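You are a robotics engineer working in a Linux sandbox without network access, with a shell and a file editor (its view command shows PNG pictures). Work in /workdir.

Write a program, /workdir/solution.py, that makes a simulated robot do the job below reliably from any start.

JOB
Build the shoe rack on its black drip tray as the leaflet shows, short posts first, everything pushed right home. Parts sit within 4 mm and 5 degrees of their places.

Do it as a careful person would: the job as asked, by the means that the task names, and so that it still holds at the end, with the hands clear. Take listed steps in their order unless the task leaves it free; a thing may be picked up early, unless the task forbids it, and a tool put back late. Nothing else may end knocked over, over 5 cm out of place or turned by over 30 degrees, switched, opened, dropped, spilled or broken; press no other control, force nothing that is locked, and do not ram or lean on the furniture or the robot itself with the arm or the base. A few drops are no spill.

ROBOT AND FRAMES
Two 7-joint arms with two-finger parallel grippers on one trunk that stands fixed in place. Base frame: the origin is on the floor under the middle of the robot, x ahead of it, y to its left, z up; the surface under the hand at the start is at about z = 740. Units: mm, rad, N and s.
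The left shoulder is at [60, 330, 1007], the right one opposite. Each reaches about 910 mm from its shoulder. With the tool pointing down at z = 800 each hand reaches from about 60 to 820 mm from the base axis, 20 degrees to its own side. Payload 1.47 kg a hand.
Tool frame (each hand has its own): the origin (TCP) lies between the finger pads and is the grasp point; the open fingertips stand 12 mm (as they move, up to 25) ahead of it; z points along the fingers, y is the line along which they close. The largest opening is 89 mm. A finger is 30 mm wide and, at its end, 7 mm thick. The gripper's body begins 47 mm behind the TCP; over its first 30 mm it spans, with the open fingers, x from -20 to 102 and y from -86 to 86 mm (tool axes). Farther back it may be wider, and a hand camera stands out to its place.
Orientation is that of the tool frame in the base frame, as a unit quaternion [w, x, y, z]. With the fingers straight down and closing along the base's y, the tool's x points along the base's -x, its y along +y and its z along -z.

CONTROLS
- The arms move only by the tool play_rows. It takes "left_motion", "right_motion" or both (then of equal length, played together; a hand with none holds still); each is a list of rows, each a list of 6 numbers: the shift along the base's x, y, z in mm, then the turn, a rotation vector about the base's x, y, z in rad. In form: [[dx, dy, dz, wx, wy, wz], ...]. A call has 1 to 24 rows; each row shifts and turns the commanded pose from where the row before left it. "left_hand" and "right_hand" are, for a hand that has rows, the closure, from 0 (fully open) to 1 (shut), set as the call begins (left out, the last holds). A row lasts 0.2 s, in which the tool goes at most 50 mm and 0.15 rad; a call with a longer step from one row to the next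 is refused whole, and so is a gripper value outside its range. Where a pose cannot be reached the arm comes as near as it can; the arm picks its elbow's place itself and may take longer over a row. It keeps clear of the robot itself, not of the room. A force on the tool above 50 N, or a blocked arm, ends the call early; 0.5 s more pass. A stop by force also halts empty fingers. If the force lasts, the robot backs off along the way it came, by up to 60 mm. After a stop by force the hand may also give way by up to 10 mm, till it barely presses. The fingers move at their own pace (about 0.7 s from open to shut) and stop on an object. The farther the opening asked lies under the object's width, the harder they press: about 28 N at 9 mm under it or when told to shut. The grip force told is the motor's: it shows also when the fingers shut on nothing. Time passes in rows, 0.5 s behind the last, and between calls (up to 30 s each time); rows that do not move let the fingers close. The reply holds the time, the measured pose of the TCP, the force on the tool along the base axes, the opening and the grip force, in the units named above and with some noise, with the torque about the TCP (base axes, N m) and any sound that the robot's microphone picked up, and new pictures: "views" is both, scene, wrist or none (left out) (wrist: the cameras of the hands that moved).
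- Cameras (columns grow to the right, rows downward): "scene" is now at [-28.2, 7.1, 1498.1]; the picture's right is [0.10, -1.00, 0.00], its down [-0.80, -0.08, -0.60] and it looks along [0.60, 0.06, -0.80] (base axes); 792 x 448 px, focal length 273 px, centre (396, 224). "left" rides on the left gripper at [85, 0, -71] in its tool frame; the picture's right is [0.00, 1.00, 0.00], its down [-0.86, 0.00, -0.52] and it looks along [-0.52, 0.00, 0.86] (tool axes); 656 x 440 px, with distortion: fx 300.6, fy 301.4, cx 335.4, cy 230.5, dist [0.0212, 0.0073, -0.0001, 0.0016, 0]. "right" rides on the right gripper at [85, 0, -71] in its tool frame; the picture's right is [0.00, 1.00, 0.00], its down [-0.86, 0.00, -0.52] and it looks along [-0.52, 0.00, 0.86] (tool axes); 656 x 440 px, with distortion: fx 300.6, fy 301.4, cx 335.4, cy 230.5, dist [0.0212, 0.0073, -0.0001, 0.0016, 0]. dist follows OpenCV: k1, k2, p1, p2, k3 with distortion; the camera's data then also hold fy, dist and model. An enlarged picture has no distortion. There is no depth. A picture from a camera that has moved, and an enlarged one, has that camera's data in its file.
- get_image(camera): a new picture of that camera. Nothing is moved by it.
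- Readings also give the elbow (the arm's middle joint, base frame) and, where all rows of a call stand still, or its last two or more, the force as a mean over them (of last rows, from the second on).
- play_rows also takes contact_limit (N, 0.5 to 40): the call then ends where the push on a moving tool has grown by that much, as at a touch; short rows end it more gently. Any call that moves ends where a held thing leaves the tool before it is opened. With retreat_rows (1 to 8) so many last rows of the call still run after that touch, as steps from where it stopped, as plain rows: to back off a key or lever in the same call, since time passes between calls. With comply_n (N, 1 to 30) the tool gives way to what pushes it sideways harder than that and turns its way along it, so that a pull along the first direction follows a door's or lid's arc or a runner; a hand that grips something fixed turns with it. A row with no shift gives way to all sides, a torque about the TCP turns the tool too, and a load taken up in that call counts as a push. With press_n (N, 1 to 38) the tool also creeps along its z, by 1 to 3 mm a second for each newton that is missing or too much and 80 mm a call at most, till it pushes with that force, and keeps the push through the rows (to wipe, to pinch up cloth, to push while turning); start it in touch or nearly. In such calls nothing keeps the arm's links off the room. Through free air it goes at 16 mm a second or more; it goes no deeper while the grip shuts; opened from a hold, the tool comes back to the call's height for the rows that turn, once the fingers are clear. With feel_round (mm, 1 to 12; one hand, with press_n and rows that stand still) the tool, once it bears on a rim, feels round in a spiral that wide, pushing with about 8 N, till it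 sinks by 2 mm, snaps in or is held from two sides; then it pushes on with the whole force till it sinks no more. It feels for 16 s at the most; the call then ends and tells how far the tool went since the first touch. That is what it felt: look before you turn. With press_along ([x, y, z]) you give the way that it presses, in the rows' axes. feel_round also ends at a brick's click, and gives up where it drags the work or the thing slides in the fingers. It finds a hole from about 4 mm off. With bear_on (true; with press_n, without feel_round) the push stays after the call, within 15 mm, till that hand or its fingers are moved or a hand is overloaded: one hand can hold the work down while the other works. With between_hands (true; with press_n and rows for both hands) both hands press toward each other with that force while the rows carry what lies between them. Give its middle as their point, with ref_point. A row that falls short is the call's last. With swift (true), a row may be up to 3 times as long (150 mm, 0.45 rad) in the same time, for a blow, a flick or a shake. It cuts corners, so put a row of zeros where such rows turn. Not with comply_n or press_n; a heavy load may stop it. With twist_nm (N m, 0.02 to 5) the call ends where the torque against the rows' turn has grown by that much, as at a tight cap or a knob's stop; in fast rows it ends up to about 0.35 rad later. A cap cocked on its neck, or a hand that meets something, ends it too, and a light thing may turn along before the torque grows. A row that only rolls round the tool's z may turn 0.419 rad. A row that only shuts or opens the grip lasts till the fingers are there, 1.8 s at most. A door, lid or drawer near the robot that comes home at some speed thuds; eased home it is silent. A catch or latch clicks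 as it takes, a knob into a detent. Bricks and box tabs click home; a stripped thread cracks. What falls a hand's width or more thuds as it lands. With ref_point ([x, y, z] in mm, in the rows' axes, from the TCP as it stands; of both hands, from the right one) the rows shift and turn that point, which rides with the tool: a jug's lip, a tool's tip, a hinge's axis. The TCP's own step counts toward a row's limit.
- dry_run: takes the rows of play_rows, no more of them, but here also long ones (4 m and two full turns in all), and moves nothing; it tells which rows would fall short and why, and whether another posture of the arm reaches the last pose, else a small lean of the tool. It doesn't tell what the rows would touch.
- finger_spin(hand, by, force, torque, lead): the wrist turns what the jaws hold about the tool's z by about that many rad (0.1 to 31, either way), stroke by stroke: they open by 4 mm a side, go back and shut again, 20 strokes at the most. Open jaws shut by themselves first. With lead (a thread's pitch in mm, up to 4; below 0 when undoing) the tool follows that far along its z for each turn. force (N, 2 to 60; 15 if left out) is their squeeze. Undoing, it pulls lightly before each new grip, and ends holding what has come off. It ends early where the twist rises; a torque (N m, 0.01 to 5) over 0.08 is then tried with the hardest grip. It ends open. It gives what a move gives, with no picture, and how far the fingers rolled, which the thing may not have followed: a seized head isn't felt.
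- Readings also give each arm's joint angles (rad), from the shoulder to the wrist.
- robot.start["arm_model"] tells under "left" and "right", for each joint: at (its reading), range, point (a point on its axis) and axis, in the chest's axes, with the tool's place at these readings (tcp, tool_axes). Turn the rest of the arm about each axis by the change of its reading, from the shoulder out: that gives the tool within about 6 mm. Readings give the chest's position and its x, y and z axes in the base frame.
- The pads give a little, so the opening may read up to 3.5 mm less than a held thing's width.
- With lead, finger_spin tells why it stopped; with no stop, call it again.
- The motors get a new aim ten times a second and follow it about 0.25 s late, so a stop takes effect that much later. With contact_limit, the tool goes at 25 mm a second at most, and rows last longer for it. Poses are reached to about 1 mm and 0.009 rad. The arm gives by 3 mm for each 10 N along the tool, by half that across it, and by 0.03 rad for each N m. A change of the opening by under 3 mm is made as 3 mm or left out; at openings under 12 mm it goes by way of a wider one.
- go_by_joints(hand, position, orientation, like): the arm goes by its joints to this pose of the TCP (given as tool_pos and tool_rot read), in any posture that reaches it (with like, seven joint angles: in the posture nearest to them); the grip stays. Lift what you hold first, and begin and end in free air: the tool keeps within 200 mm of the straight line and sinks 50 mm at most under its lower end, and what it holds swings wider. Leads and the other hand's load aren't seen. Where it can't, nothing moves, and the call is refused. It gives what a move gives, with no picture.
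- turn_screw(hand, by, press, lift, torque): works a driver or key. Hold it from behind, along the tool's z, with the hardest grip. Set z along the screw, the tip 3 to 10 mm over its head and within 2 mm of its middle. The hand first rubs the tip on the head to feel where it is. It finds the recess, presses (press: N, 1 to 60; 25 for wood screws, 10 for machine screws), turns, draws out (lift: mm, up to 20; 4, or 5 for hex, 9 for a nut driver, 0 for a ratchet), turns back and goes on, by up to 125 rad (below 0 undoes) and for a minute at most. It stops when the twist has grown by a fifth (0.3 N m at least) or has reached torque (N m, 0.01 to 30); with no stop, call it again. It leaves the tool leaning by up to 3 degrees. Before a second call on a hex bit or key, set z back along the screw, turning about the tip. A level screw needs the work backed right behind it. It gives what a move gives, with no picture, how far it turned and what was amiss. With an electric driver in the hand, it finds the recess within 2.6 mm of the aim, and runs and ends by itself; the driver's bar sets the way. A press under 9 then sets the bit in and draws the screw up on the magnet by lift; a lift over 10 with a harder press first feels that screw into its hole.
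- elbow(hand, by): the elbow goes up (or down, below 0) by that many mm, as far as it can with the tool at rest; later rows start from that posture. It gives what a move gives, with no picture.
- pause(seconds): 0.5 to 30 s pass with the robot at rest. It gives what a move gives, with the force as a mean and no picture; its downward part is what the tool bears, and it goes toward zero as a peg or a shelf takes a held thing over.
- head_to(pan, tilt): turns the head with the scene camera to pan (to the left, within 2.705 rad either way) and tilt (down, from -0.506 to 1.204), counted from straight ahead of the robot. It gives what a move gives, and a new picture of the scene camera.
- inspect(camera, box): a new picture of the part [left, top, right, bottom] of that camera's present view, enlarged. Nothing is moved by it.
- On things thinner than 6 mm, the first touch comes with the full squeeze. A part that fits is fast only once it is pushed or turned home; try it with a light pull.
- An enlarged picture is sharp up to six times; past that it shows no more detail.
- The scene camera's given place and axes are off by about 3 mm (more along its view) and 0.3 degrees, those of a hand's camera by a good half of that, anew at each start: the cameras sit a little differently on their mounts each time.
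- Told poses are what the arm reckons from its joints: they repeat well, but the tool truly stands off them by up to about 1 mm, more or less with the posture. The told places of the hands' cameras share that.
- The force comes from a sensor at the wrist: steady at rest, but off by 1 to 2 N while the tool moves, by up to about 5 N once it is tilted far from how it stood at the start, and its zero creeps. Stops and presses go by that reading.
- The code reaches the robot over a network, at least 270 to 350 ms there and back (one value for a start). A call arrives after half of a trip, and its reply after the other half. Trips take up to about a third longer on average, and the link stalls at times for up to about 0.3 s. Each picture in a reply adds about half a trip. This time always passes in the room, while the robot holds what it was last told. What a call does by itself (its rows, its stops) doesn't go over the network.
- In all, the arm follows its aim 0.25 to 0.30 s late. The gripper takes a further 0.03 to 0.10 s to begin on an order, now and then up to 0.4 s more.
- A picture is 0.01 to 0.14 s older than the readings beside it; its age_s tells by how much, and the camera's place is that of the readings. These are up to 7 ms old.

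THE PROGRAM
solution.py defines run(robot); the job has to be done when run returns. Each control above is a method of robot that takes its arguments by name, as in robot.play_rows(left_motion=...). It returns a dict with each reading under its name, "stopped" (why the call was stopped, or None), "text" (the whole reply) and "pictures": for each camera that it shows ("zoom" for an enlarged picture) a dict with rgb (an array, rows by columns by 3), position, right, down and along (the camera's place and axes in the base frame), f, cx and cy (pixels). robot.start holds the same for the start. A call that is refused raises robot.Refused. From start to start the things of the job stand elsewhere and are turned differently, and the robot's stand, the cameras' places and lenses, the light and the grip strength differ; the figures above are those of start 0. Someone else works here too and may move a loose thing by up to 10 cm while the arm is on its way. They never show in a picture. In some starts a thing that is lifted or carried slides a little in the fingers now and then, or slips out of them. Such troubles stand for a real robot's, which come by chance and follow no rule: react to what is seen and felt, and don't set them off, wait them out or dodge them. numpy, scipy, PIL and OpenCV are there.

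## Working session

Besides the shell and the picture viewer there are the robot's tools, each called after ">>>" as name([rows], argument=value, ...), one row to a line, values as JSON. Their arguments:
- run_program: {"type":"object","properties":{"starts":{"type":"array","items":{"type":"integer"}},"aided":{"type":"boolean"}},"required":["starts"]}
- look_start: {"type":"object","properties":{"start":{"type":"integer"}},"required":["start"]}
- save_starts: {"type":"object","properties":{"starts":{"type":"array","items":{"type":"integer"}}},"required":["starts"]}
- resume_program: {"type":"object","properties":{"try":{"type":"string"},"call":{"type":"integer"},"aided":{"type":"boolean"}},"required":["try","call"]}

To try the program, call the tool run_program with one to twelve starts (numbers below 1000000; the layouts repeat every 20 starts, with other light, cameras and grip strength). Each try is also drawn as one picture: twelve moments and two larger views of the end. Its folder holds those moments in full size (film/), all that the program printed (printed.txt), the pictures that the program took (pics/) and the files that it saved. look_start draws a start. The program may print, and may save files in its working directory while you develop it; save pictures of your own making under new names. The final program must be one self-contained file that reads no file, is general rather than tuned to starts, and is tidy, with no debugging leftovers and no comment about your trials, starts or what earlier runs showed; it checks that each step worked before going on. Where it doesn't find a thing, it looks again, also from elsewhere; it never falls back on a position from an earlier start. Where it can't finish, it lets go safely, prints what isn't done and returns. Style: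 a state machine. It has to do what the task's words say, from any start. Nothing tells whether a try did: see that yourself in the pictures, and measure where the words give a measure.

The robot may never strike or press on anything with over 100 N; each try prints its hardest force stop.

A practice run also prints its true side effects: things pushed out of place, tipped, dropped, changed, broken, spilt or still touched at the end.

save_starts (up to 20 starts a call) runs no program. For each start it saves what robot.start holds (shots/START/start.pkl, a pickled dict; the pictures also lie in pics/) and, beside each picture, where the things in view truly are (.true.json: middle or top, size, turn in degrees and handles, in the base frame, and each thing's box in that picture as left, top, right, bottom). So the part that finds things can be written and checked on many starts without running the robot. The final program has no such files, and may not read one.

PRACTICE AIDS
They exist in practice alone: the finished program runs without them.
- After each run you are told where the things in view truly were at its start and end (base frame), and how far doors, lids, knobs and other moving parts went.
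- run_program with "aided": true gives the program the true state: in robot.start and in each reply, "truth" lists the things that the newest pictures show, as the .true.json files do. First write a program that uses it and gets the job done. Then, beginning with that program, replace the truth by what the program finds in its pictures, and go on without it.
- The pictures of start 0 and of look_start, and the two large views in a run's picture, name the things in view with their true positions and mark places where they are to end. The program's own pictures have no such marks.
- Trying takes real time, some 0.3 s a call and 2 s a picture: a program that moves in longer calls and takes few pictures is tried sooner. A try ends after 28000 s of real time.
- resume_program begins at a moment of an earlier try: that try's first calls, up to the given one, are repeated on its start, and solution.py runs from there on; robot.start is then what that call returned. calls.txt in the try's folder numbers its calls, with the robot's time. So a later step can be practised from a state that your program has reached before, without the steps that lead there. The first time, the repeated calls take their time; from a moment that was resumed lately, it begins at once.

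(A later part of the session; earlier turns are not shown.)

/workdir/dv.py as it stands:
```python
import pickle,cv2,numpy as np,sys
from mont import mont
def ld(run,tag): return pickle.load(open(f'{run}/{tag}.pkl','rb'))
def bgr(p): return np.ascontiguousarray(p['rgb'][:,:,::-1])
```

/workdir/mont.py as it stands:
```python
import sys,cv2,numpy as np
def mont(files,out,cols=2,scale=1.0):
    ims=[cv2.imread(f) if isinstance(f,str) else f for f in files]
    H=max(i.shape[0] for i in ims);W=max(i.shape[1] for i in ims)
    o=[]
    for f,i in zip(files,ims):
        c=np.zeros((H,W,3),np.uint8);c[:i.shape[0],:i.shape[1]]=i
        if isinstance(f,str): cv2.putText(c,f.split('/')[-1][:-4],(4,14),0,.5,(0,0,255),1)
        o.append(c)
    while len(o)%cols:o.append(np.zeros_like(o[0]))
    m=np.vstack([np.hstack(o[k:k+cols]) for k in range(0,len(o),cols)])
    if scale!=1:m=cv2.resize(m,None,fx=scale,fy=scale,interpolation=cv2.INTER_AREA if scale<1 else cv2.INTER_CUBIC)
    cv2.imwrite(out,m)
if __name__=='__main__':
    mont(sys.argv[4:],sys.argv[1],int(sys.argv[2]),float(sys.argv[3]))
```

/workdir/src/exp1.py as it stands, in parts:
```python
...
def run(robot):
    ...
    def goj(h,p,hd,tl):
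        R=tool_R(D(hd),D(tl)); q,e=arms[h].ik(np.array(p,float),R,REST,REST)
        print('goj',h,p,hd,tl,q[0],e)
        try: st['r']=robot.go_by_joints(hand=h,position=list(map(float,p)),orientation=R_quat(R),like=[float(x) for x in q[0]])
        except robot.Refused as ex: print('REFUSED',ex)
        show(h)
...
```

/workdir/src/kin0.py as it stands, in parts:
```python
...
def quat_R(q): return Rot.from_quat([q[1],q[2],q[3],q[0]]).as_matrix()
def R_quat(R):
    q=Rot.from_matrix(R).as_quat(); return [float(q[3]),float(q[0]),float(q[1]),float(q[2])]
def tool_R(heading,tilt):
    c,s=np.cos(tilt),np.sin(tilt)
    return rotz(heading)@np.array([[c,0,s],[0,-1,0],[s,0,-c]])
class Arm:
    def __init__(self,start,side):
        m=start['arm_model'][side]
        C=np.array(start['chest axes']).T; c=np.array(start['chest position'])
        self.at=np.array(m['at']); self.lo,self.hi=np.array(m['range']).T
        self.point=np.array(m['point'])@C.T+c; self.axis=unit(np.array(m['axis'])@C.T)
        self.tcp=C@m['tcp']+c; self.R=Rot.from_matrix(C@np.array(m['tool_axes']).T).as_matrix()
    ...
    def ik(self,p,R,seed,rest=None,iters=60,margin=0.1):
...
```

View /workdir/tmp/a.png

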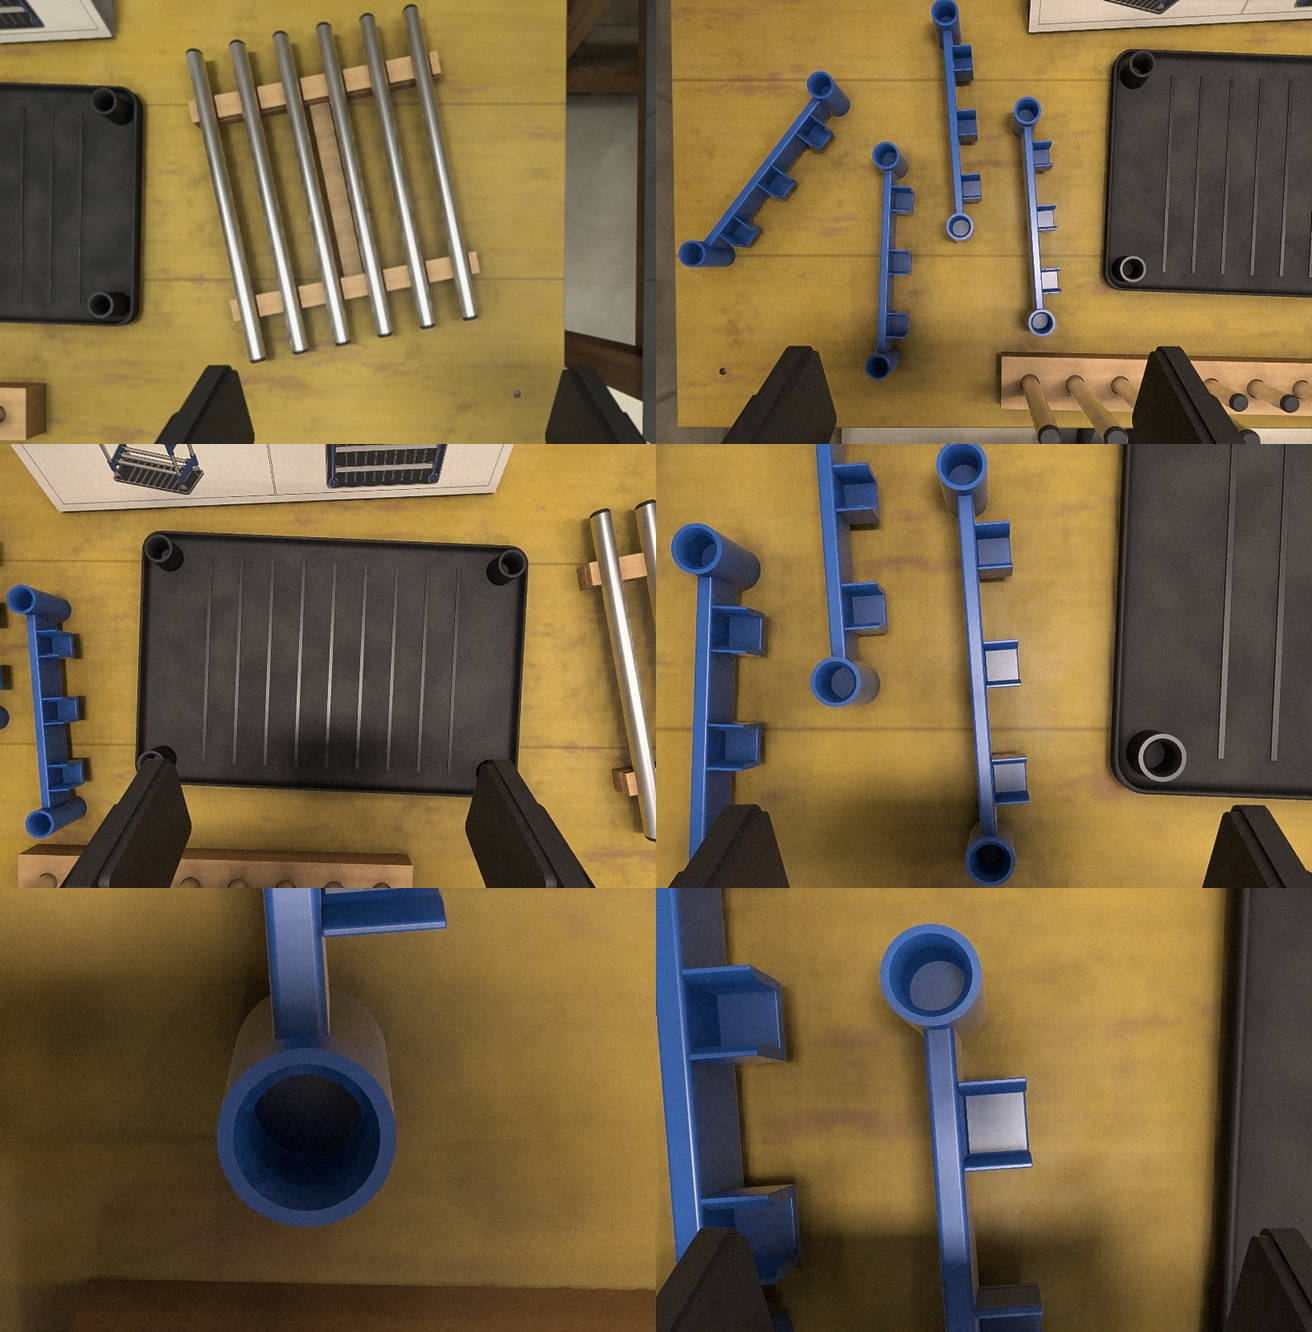

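View /workdir/tmp/b.png

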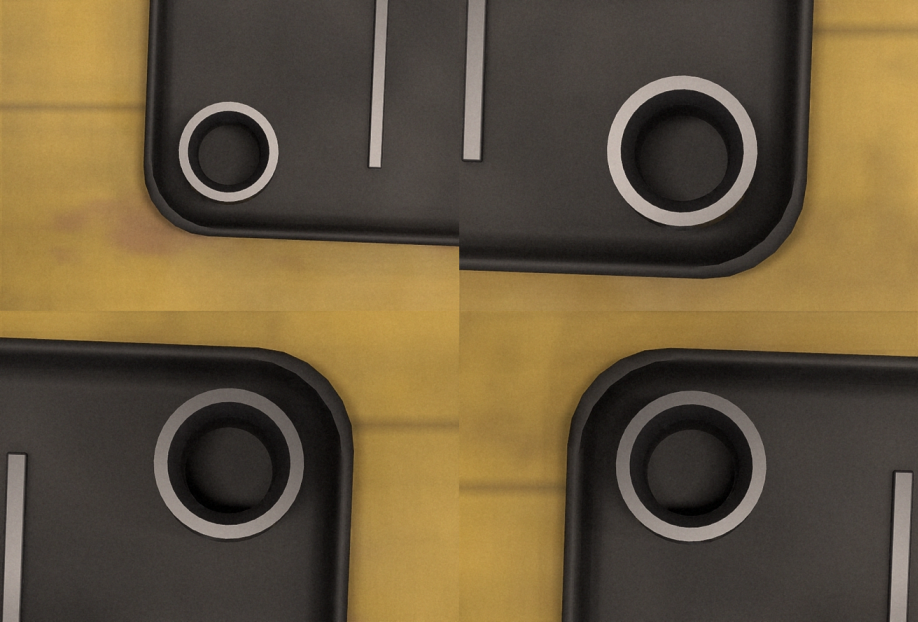

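View /workdir/tmp/c.png

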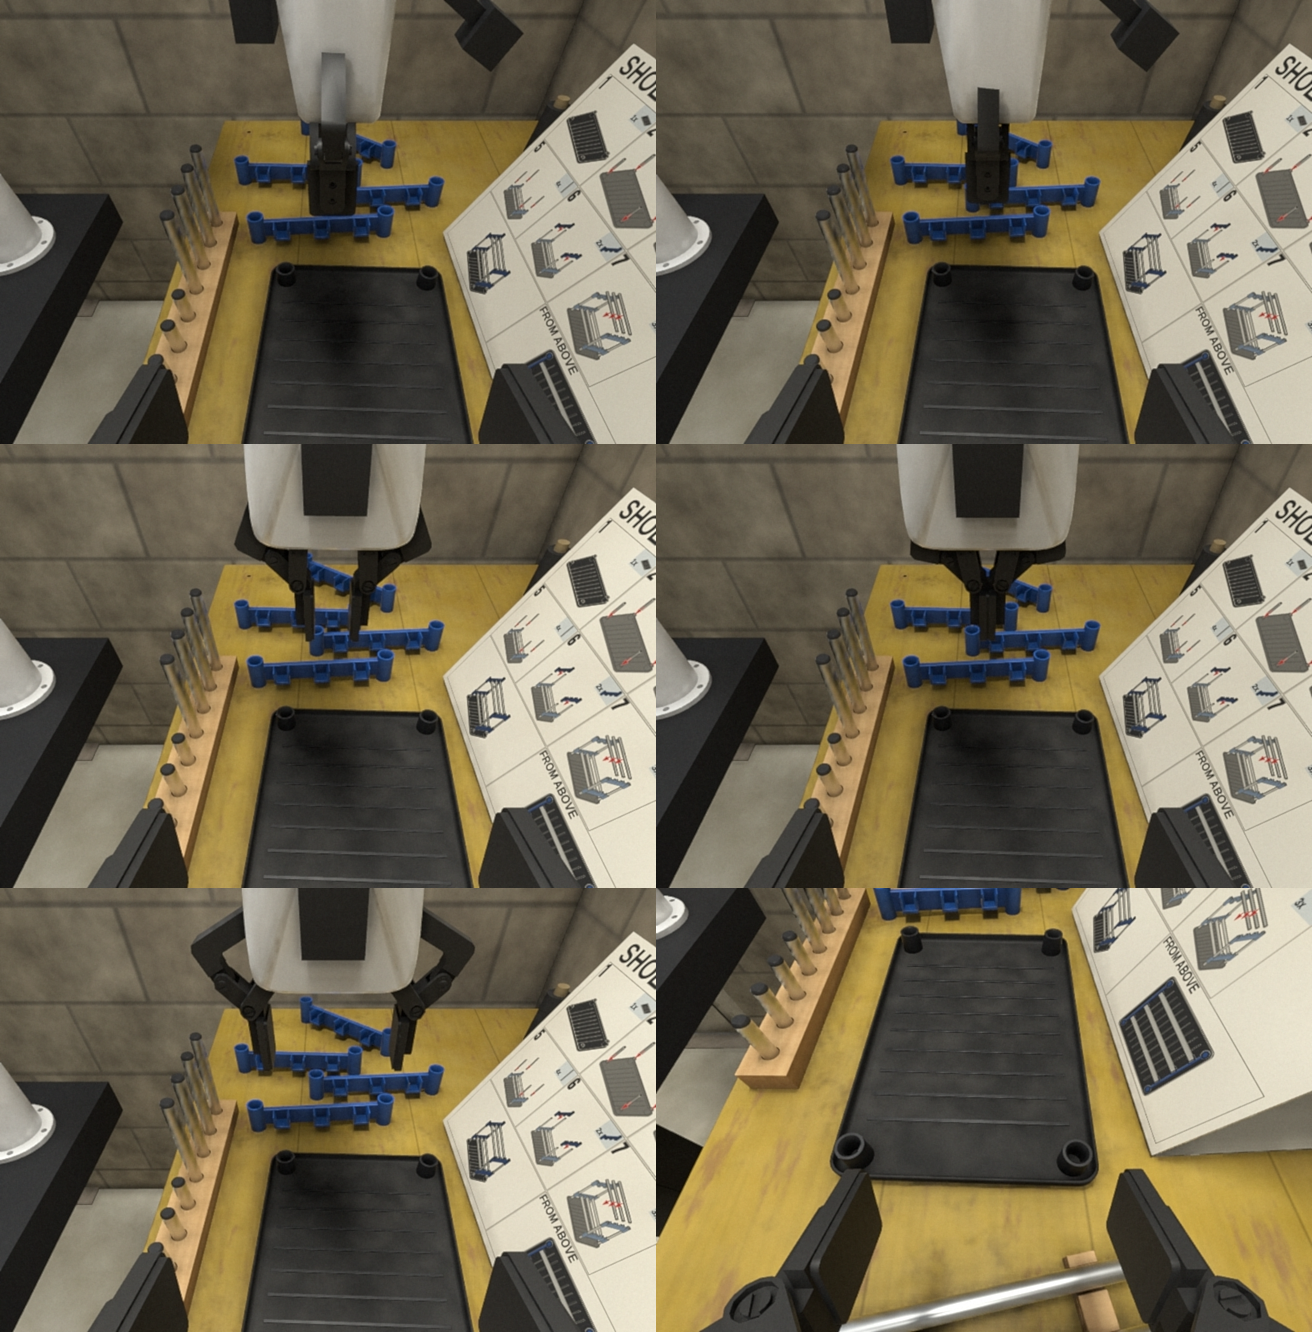

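```bash
cd /workdir; cat >> dv.py <<'E'
def proj(p,P):
    v=np.asarray(P,float)-p['position']; z=v@p['along']; x=v@p['right']/z; y=v@p['down']/z
    if p.get('dist') is not None:
        k1,k2,p1,p2,k3=p['dist']; r=x*x+y*y; g=1+r*(k1+r*(k2+r*k3))
        x,y=x*g+2*p1*x*y+p2*(r+2*x*x),y*g+p1*(r+2*y*y)+2*p2*x*y
    return np.stack([p['cx']+p['f']*x,p['cy']+p.get('fy',p['f'])*y],-1)
def ortho(p,c,u,v,w,h,s,grid=10):
    a,b=np.meshgrid((np.arange(int(w*s))-w*s/2)/s,(np.arange(int(h*s))-h*s/2)/s)
    P=np.array(c,float)+a[...,None]*np.array(u,float)+b[...,None]*np.array(v,float)
    m=proj(p,P).astype(np.float32)-0.5
    im=cv2.remap(bgr(p),m[...,0],m[...,1],cv2.INTER_CUBIC)
    if grid:
        o=im.copy()
        for k in range(-int(w/2/grid),int(w/2/grid)+1):
            x=int(round(w*s/2+k*grid*s)); cv2.line(o,(x,0),(x,o.shape[0]),(0,0,255) if k==0 else (255,255,255),1); 
            if k%2==0:cv2.putText(im,str(k*grid),(x+2,12),0,.4,(0,255,0),1);cv2.putText(o,str(k*grid),(x+2,12),0,.4,(0,255,0),1)
        for k in range(-int(h/2/grid),int(h/2/grid)+1):
            y=int(round(h*s/2+k*grid*s)); cv2.line(o,(0,y),(o.shape[1],y),(0,0,255) if k==0 else (255,255,255),1)
            cv2.putText(im,str(k*grid),(2,y-2),0,.4,(0,255,0),1);cv2.putText(o,str(k*grid),(2,y-2),0,.4,(0,255,0),1)
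        im=cv2.addWeighted(im,.7,o,.3,0)
    return im
def ray(p,uv):
    d=p['along']+p['right']*(uv[0]-p['cx'])/p['f']+p['down']*(uv[1]-p['cy'])/p.get('fy',p['f']); return d/np.linalg.norm(d)
def onz(p,uv,z):
    d=ray(p,uv); return p['position']+d*(z-p['position'][2])/d[2]
def tri(L):
    A=np.zeros((3,3));b=np.zeros(3)
    for p,uv in L:
        d=ray(p,uv);M=np.eye(3)-np.outer(d,d);A+=M;b+=M@p['position']
    return np.linalg.solve(A,b)
E
python3 - <<'E'
from dv import *
from scipy.ndimage import map_coordinates,gaussian_filter1d
np.set_printoptions(precision=2,suppress=True,linewidth=160)
R='runs/003_start0'
def circ(p,c,r,win=1.0):
    c=np.array(c,float); g=p['rgb'].astype(float)
    th=np.linspace(0,2*np.pi,90,endpoint=False); n=np.stack([np.cos(th),np.sin(th),0*th],1)
    for it in range(6):
        s=np.linspace(-win,win,41)
        uv=proj(p,c+n[:,None]*(r+s)[None,:,None])-0.5
        v=np.stack([map_coordinates(g[...,k],[uv[...,1],uv[...,0]],order=1) for k in range(3)],-1)
        d=np.linalg.norm(gaussian_filter1d(v,2,axis=1,order=1),axis=2); e=s[d.argmax(1)]
        A=np.c_[n[:,:2],np.ones(90)]; w=np.ones(90)
        for j in range(5):
            x=np.linalg.lstsq(A*w[:,None],e*w,rcond=None)[0]; w=1/(1+((e-A@x)/.15)**2)
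        c[:2]+=x[:2]; r+=x[2]
    return c,round(r,2),round(w.mean(),2)
S=[]
for i,uv in enumerate([(229,151),(682-459,150),(229,463-311),(691-459,466-311)]):
    p=ld(R,f'sock{i}')[1]; c=onz(p,np.array(uv)/.7,768); a=circ(p,c,12.8); print(a,circ(p,c,10.2),p['position']); S.append(a[0])
S=np.array(S); print(S.mean(0),[np.linalg.norm(S[i]-S[(i+1)%4]) for i in range(4)])
p=ld(R,'rail_sl')[1]; c=onz(p,(307,1137-888),784); print(circ(p,c,12.5),circ(p,c,10.2))
p=ld(R,'rail_sl2')[1]; c=onz(p,(931-656,975-888),784); print(circ(p,c,12.5),circ(p,c,10.2))
a=np.radians(4.0);u=np.array([np.cos(a),np.sin(a),0]);v=np.array([np.sin(a),-np.cos(a),0])
c0=np.array([534.5,356,784])
ims=[ortho(ld(R,'rail_top')[1],c0-[0,0,6],u,v,240,60,5)]
p=ld(R,'hand_y1')[1]
for t in ('hand_y1',):
    ims.append(ortho(ld(R,t)[1],[550,150,1000+50],[1,0,0],[0,0,-1],240,170,5))
cv2.imwrite('tmp/a.png',np.vstack(ims))
ims=[ortho(ld(R,t)[1],[550,150,1000+30],[1,0,0],[0,0,-1],200,130,4) for t in ('hand_x0','hand_x1','hand_x2')]
mont(ims,'tmp/b.png',2)
for t in ('hand_x0','hand_x1','hand_x2'): print(ld(R,t)[2]['left_finger_gap'])
E
```

```text
(array([487.46, 258.5 , 768.  ]), np.float64(12.57), np.float64(0.98)) (array([487.47, 258.5 , 768.  ]), np.float64(10.27), np.float64(0.99)) [ 475.5  258.4 1034.4]
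(array([475.59, -60.41, 768.  ]), np.float64(12.53), np.float64(1.0)) (array([475.59, -60.4 , 768.  ]), np.float64(10.25), np.float64(1.0)) [463.6 -62.6 944.2]
(array([671.41, -67.89, 768.  ]), np.float64(12.51), np.float64(0.99)) (array([671.42, -67.88, 768.  ]), np.float64(10.24), np.float64(1.0)) [660.8 -67.4 944. ]
(array([682.99, 252.22, 768.  ]), np.float64(12.53), np.float64(0.99)) (array([682.99, 252.22, 768.  ]), np.float64(10.26), np.float64(0.99)) [672.9 252.4 944.2]
[579.36  95.61 768.  ] [np.float64(319.1283306884906), np.float64(195.96596259546746), np.float64(320.3169656279044), np.float64(195.62436775902918)]
(array([437.1 , 348.86, 784.  ]), np.float64(12.54), np.float64(0.95)) (array([437.1 , 348.84, 784.  ]), np.float64(10.28), np.float64(0.97))
(array([633.68, 362.93, 784.  ]), np.float64(12.6), np.float64(0.94)) (array([633.71, 362.94, 784.  ]), np.float64(10.32), np.float64(0.94))
88.8
26.8
0.0
```

View /workdir/tmp/a.png

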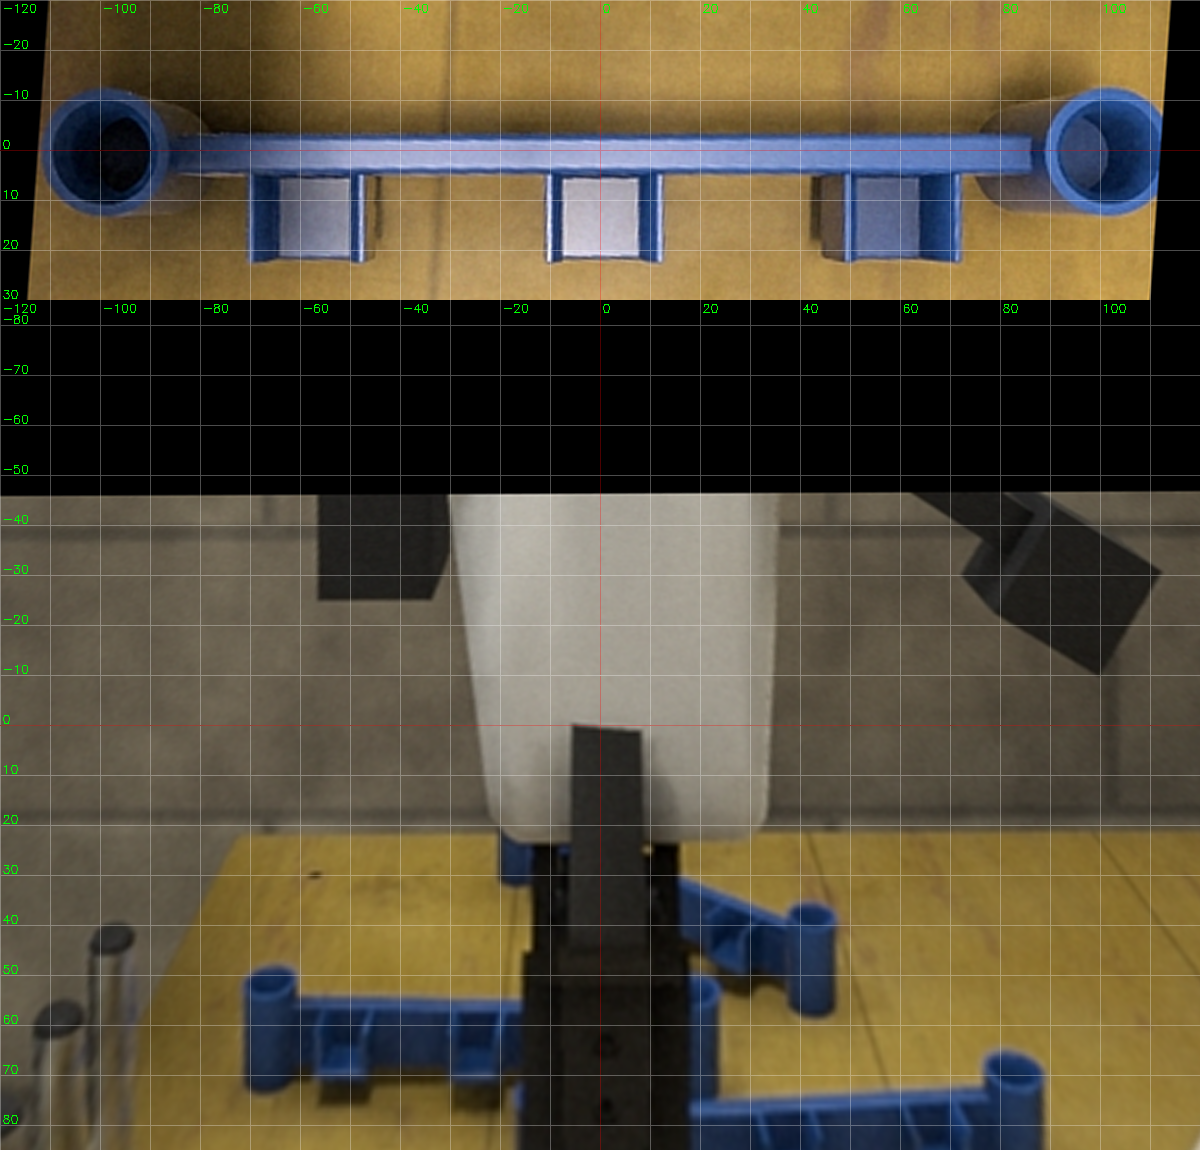

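View /workdir/tmp/b.png

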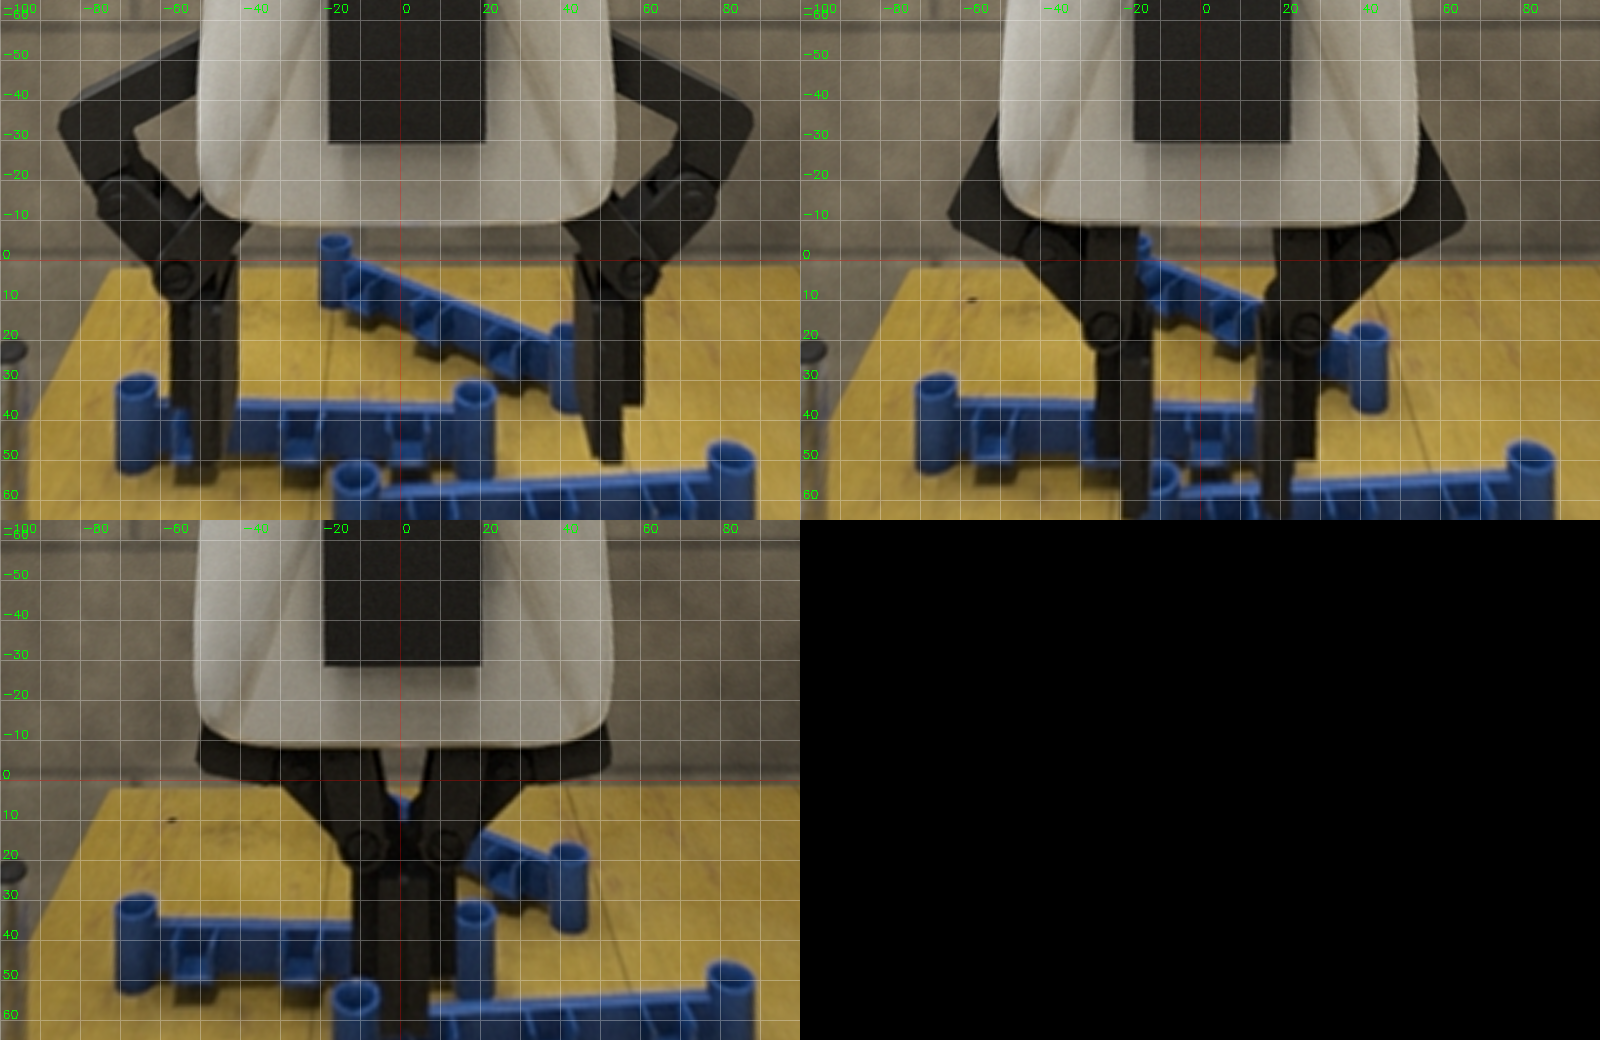

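```bash
cd /workdir; cat >> dv.py <<'E'
import json
def ldp(path):
    p=json.load(open(path[:-4]+'.json')); p={k:(np.array(v) if isinstance(v,list) else v) for k,v in p.items()}
    p['rgb']=cv2.imread(path)[:,:,::-1]; return p
E
python3 - <<'E'
from dv import *
R='runs/003_start0'
A=np.array([437.1,348.86,0]);B=np.array([633.7,362.9,0]);u=(B-A)/np.linalg.norm(B-A);v=np.array([u[1],-u[0],0]);c=(A+B)/2+[0,0,762]
p=ldp('runs/002_start0/pics/026_zoom.png'); q=ld(R,'leaflet')[1]
q=ld(R,'hand_x0')[1]
ims=[ortho(p,c+v*4,u,[0,0,-1],230,60,6,5),ortho(p,c+v*22,u,[0,0,-1],230,60,6,5),ortho(q,c+v*4,u,[0,0,-1],230,60,6,5)]
cv2.imwrite('tmp/a.png',np.vstack([np.clip(i*1.5,0,255).astype(np.uint8) for i in ims]))
E
```

```text
(no output)
```

View /workdir/tmp/a.png

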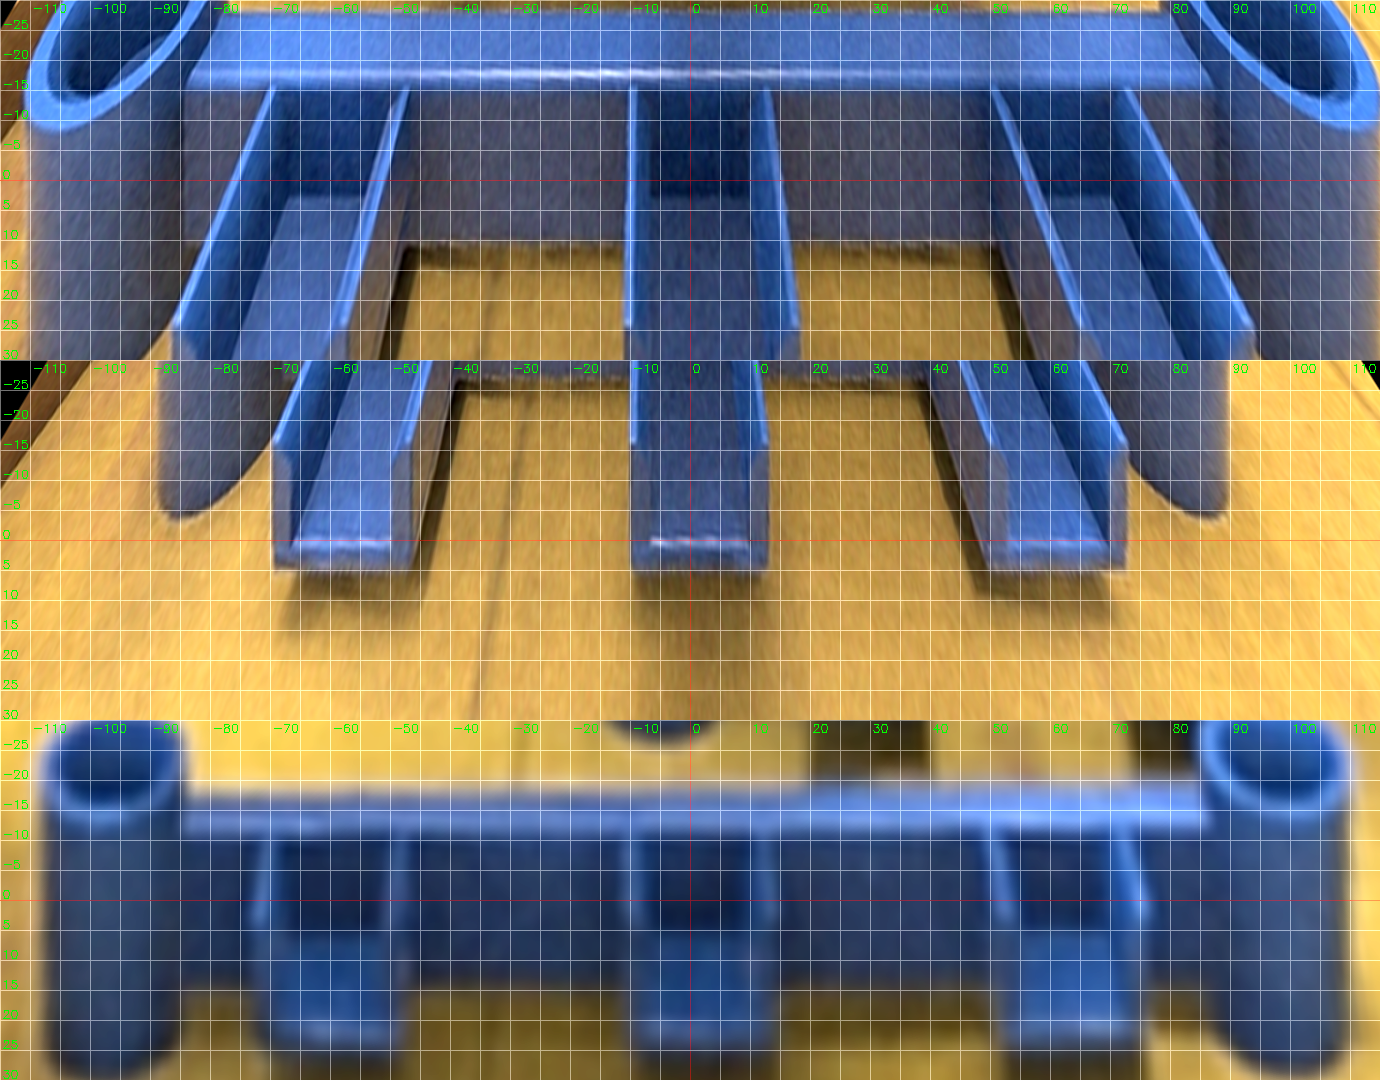

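```bash
cd /workdir; python3 - <<'E'
import pickle
s=pickle.load(open('shots/0/start.pkl','rb'))
open('src/start0.py','w').write('START0='+repr({k:s[k] for k in('arm_model','chest axes','chest position')})+'\n')
E
cat > src/expbase.py <<'E'
import json,pickle
REST=np.array([1.7,-0.7,-1.3,2.0,-0.6,1.3,0.4])
D=np.radians
np.set_printoptions(precision=2,suppress=True,linewidth=160)
class X:
    def __init__(s,robot):
        s.robot=robot; s.r=robot.start; s.arms={h:Arm(START0,h) for h in('left','right')}
    def extra(s): return [l for l in s.r['text'].split('\n') if not l.startswith(('left_','right_','clock','chest','head')) and 'joints allow' not in l]
    def show(s,h,tag=''):
        r=s.r; print(tag,'t',r['clock'],r[h+'_tool_pos'],'F',r[h+'_force'],'T',r[h+'_torque'],'g',r[h+'_finger_gap'],r[h+'_gripper_force'],r['stopped'] or '',*s.extra())
    def pos(s,h): return np.array(s.r[h+'_tool_pos'])
    def goj(s,h,p,hd,tl,R=None):
        R=tool_R(D(hd),D(tl)) if R is None else R
        q,e=s.arms[h].ik(np.array(p,float),R,REST,REST)
        try: s.r=s.robot.go_by_joints(hand=h,position=list(map(float,p)),orientation=R_quat(R),like=[float(x) for x in q[0]])
        except s.robot.Refused as ex: print('REFUSED',ex)
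        s.show(h,f'goj {h} {np.array(p)} {hd} {tl} e={e[0]:.1f}')
    def move(s,h,p,hd,tl,gap=None,R=None,step=40,quiet=False,**kw):
        R=tool_R(D(hd),D(tl)) if R is None else R
        d=np.array(p,float)-s.pos(h)
        w=Rot.from_matrix(R@quat_R(s.r[h+'_tool_rot']).T).as_rotvec()
        n=min(24,int(max(np.linalg.norm(d)/step,np.linalg.norm(w)/0.14))+1)
        kw[h+'_motion']=[[*(d/n),*(w/n)]]*n
        if gap is not None: kw[h+'_hand']=float(np.clip(1-gap/89,0,1))
        s.r=s.robot.play_rows(**kw)
        if not quiet: s.show(h,f'move {np.array(p)}')
    def shift(s,h,d,n=1,still=0,**kw):
        kw[h+'_motion']=[[*(np.array(d,float)/n),0,0,0]]*n+[[0]*6]*still
        s.r=s.robot.play_rows(**kw); s.show(h,f'shift {d}')
    def grip(s,h,gap):
        s.r=s.robot.play_rows(**{h+'_motion':[[0]*6],h+'_hand':float(np.clip(1-gap/89,0,1))}); s.show(h,'grip')
    def zoom(s,cam,P,z,tag):
        p=s.robot.get_image(camera=cam)['pictures'][cam]
        v=np.array(P)-p['position']; u=p['cx']+p['f']*(v@p['right'])/(v@p['along']); w=p['cy']+p['f']*(v@p['down'])/(v@p['along'])
        H,W=p['rgb'].shape[:2]
        a=int(np.clip(u-W/z/2,0,W-W/z)); b=int(np.clip(w-H/z/2,0,H-H/z))
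        r=s.robot.inspect(camera=cam,box=[a,b,a+int(W/z),b+int(H/z)])
        pickle.dump((p,r['pictures']['zoom'],{k:v for k,v in s.r.items() if k!='pictures'}),open(tag+'.pkl','wb'))
    def truth(s,name):
        r=s.robot.get_image(camera='scene')
        print('TRUTH',[(t['name'],t['centre'],t['yaw'],t['tilt']) for t in r.get('truth',[]) if name in t['name'] or 'tray' in t['name']])
E
cat > src/exp2.py <<'E'
def run(robot):
    x=X(robot); h='left'
    x.goj('right',[450,-400,1050],0,30)
    x.goj(h,[420,100,1000],0,30)
    posts=[(368.3,46.3),(369.2,90.8),(370.1,135.3),(371,179.8)]
    socks=[(671.4,-67.9),(683,252.2),(475.6,-60.4),(487.5,258.5)]
    offs=[(0,0),(2,0),(0,3),(0,0)]
    for i in range(4):
        hd=0 if i<3 else 88
        tl=30 if i<3 else 35
        ax=tool_R(D(hd),D(tl))[:,2]; P=np.array([*posts[i],797.])-8*ax
        x.goj(h,P+[0,0,130],hd,tl)
        x.move(h,P+[0,0,40],hd,tl,gap=28)
        if i in(0,3): x.zoom(h,[*posts[i],810],3,f'pre{i}')
        x.move(h,P,hd,tl,step=15,contact_limit=6)
        x.grip(h,0)
        x.move(h,P+[0,0,50],hd,tl,step=15)
        x.move(h,P+[0,0,140],hd,tl)
        ax=tool_R(0,D(tl))[:,2]; S=np.array([*(np.array(socks[i])+offs[i]),768+57.])-8*ax
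        x.goj(h,S+[0,0,120],0,tl)
        x.move(h,S+[-25,0,10],0,tl)
        x.zoom(h,S+[0,0,-40],2.5,f'held{i}')
        x.move(h,S+[0,0,4],0,tl)
        x.move(h,S+[0,0,4],0,tl)
        if i==0: x.zoom(h,S+[0,0,-40],2.5,f'over{i}')
        for k in range(22):
            x.shift(h,[0,0,-2],still=2)
            if x.r['stopped'] or abs(x.r[h+'_force'][2])>38: break
        x.truth('short')
        x.shift(h,[0,0,4],still=2)
        x.grip(h,28)
        x.shift(h,[0,0,100],n=4)
        x.truth('short')
E
cat src/kin0.py src/start0.py src/expbase.py src/exp2.py > solution.py
```

```text
(no output)
```

>>> run_program(starts=[0], aided=true)

```text
start 0: the program ran to its end; ended at 248 s after 164 calls; force stops 1, the hardest at 65 N; side effects: none; picture: runs/004_start0/film.png
truly, at the start (base frame, mm): rack drip tray middle [579.0, 95.0, 754.0], turned -92.0 degrees; short post middle [371.0, 180.0, 775.0], turned -91.0 degrees; short post middle [370.0, 135.0, 775.0], turned -91.0 degrees; short post middle [369.0, 91.0, 775.0], turned -91.0 degrees; short post middle [368.0, 46.0, 775.0], turned -91.0 degrees; side rail middle [535.0, 351.0, 762.0], turned -86.0 degrees; side rail middle [624.0, 427.0, 762.0], turned -86.0 degrees; shelf tube middle [570.0, -181.0, 760.0], turned 11.0 degrees; shelf tube middle [579.0, -224.0, 760.0], turned 11.0 degrees; shelf tube middle [587.0, -266.0, 760.0], turned 11.0 degrees; long post middle [375.0, 358.0, 815.0], turned -91.0 degrees; long post middle [374.0, 313.0, 815.0], turned -91.0 degrees; long post middle [373.0, 269.0, 815.0], turned -91.0 degrees; long post middle [372.0, 224.0, 815.0], turned -91.0 degrees; side rail middle [494.0, 492.0, 762.0], turned -92.0 degrees; side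 rail middle [575.0, 609.0, 762.0], turned -128.0 degrees
truly, at the end (base frame, mm): rack drip tray middle [581.0, 97.0, 754.0], turned -92.0 degrees; short post middle [512.0, 257.0, 779.0], turned -170.0 degrees; short post middle [476.0, -58.0, 779.0], turned -91.0 degrees; short post middle [685.0, 253.0, 779.0], turned -95.0 degrees; short post middle [672.0, -67.0, 779.0], turned -92.0 degrees; side rail middle [535.0, 351.0, 762.0], turned -86.0 degrees; side rail middle [624.0, 427.0, 762.0], turned -86.0 degrees; shelf tube middle [570.0, -181.0, 760.0], turned 11.0 degrees; shelf tube middle [579.0, -224.0, 760.0], turned 11.0 degrees; shelf tube middle [587.0, -266.0, 760.0], turned 11.0 degrees; long post middle [383.0, 356.0, 815.0], turned -91.0 degrees; long post middle [375.0, 314.0, 815.0], turned -89.0 degrees; long post middle [374.0, 269.0, 815.0], turned -95.0 degrees; long post middle [373.0, 225.0, 815.0], turned -86.0 degrees; side rail middle [494.0, 492.0, 762.0], turned -92.0 degrees; side rail middle [575.0, 609.0, 762.0], turned -128.0 degrees
 15.6 27.8  stops so far: 1, the hardest at 65 N
shift [0, 0, -2] t 226.7 [503.6, 255.1, 831.3] F [-0.4, -0.4, -1.3] T [0.05, -0.16, 0.04] g 15.6 27.8  stops so far: 1, the hardest at 65 N
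shift [0, 0, -2] t 228.2 [503.7, 255.2, 829.3] F [-0.3, -0.2, -1.3] T [0.03, -0.13, 0.02] g 15.6 27.8  stops so far: 1, the hardest at 65 N
shift [0, 0, -2] t 229.7 [503.6, 255.1, 827.3] F [-0.2, -0.2, -1.5] T [0.03, -0.15, 0.02] g 15.6 28.6  stops so far: 1, the hardest at 65 N
shift [0, 0, -2] t 231.2 [503.8, 255.1, 825.2] F [0.0, 0.0, -1.3] T [0.01, -0.09, 0.01] g 15.6 27.6  stops so far: 1, the hardest at 65 N
shift [0, 0, -2] t 232.8 [503.7, 255.0, 823.3] F [-0.5, -0.2, -0.7] T [0.03, -0.12, 0.02] g 15.6 27.5  stops so far: 1, the hardest at 65 N
shift [0, 0, -2] t 234.3 [503.7, 255.2, 821.1] F [0.1, -0.3, -0.9] T [0.03, -0.06, 0.03] g 15.6 27.8  stops so far: 1, the hardest at 65 N
shift [0, 0, -2] t 235.8 [503.8, 255.2, 818.9] F [0.0, -0.3, -0.6] T [0.04, -0.04, 0.03] g 15.6 27.8  stops so far: 1, the hardest at 65 N
shift [0, 0, -2] t 237.3 [503.8, 255.3, 816.9] F [-0.1, -0.1, -1.3] T [0.02, -0.11, 0.03] g 15.6 27.2  stops so far: 1, the hardest at 65 N
shift [0, 0, -2] t 238.9 [503.7, 255.1, 815.1] F [-0.1, -0.4, -1.2] T [0.04, -0.11, 0.04] g 15.6 27.6  stops so far: 1, the hardest at 65 N
shift [0, 0, -2] t 240.4 [503.7, 255.1, 812.9] F [-0.2, -0.1, -1.2] T [0.02, -0.12, 0.02] g 15.6 27.7  stops so far: 1, the hardest at 65 N
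shift [0, 0, -2] t 242.0 [503.5, 255.1, 810.9] F [0.1, -0.3, -1.1] T [0.04, -0.07, 0.03] g 15.6 27.8  stops so far: 1, the hardest at 65 N
TRUTH [('rack drip tray', [581.0, 97.0, 754.0], -92.0, 0), ('short post', [510.0, 256.0, 783.0], -174.0, 4), ('short post', [476.0, -58.0, 779.0], -91.0, 0), ('short post', [685.0, 253.0, 779.0], -95.0, 0), ('short post', [672.0, -67.0, 779.0], -92.0, 0)]
shift [0, 0, 4] t 244.1 [503.7, 255.2, 815.0] F [0.1, -0.5, -1.0] T [0.07, -0.06, 0.05] g 15.6 27.5  stops so far: 1, the hardest at 65 N
grip t 245.4 [503.7, 255.2, 815.0] F [0.2, -0.5, -1.0] T [0.06, -0.06, 0.03] g 27.6 0.1  stops so far: 1, the hardest at 65 N
shift [0, 0, 100] t 247.2 [503.7, 255.9, 915.0] F [-0.4, -0.3, -1.0] T [0.04, -0.14, 0.02] g 27.6 0.1  stops so far: 1, the hardest at 65 N
TRUTH [('rack drip tray', [581.0, 97.0, 754.0], -92.0, 0), ('short post', [512.0, 257.0, 779.0], -170.0, 0), ('short post', [476.0, -58.0, 779.0], -91.0, 0), ('short post', [685.0, 253.0, 779.0], -95.0, 0), ('short post', [672.0, -67.0, 779.0], -92.0, 0)]
```

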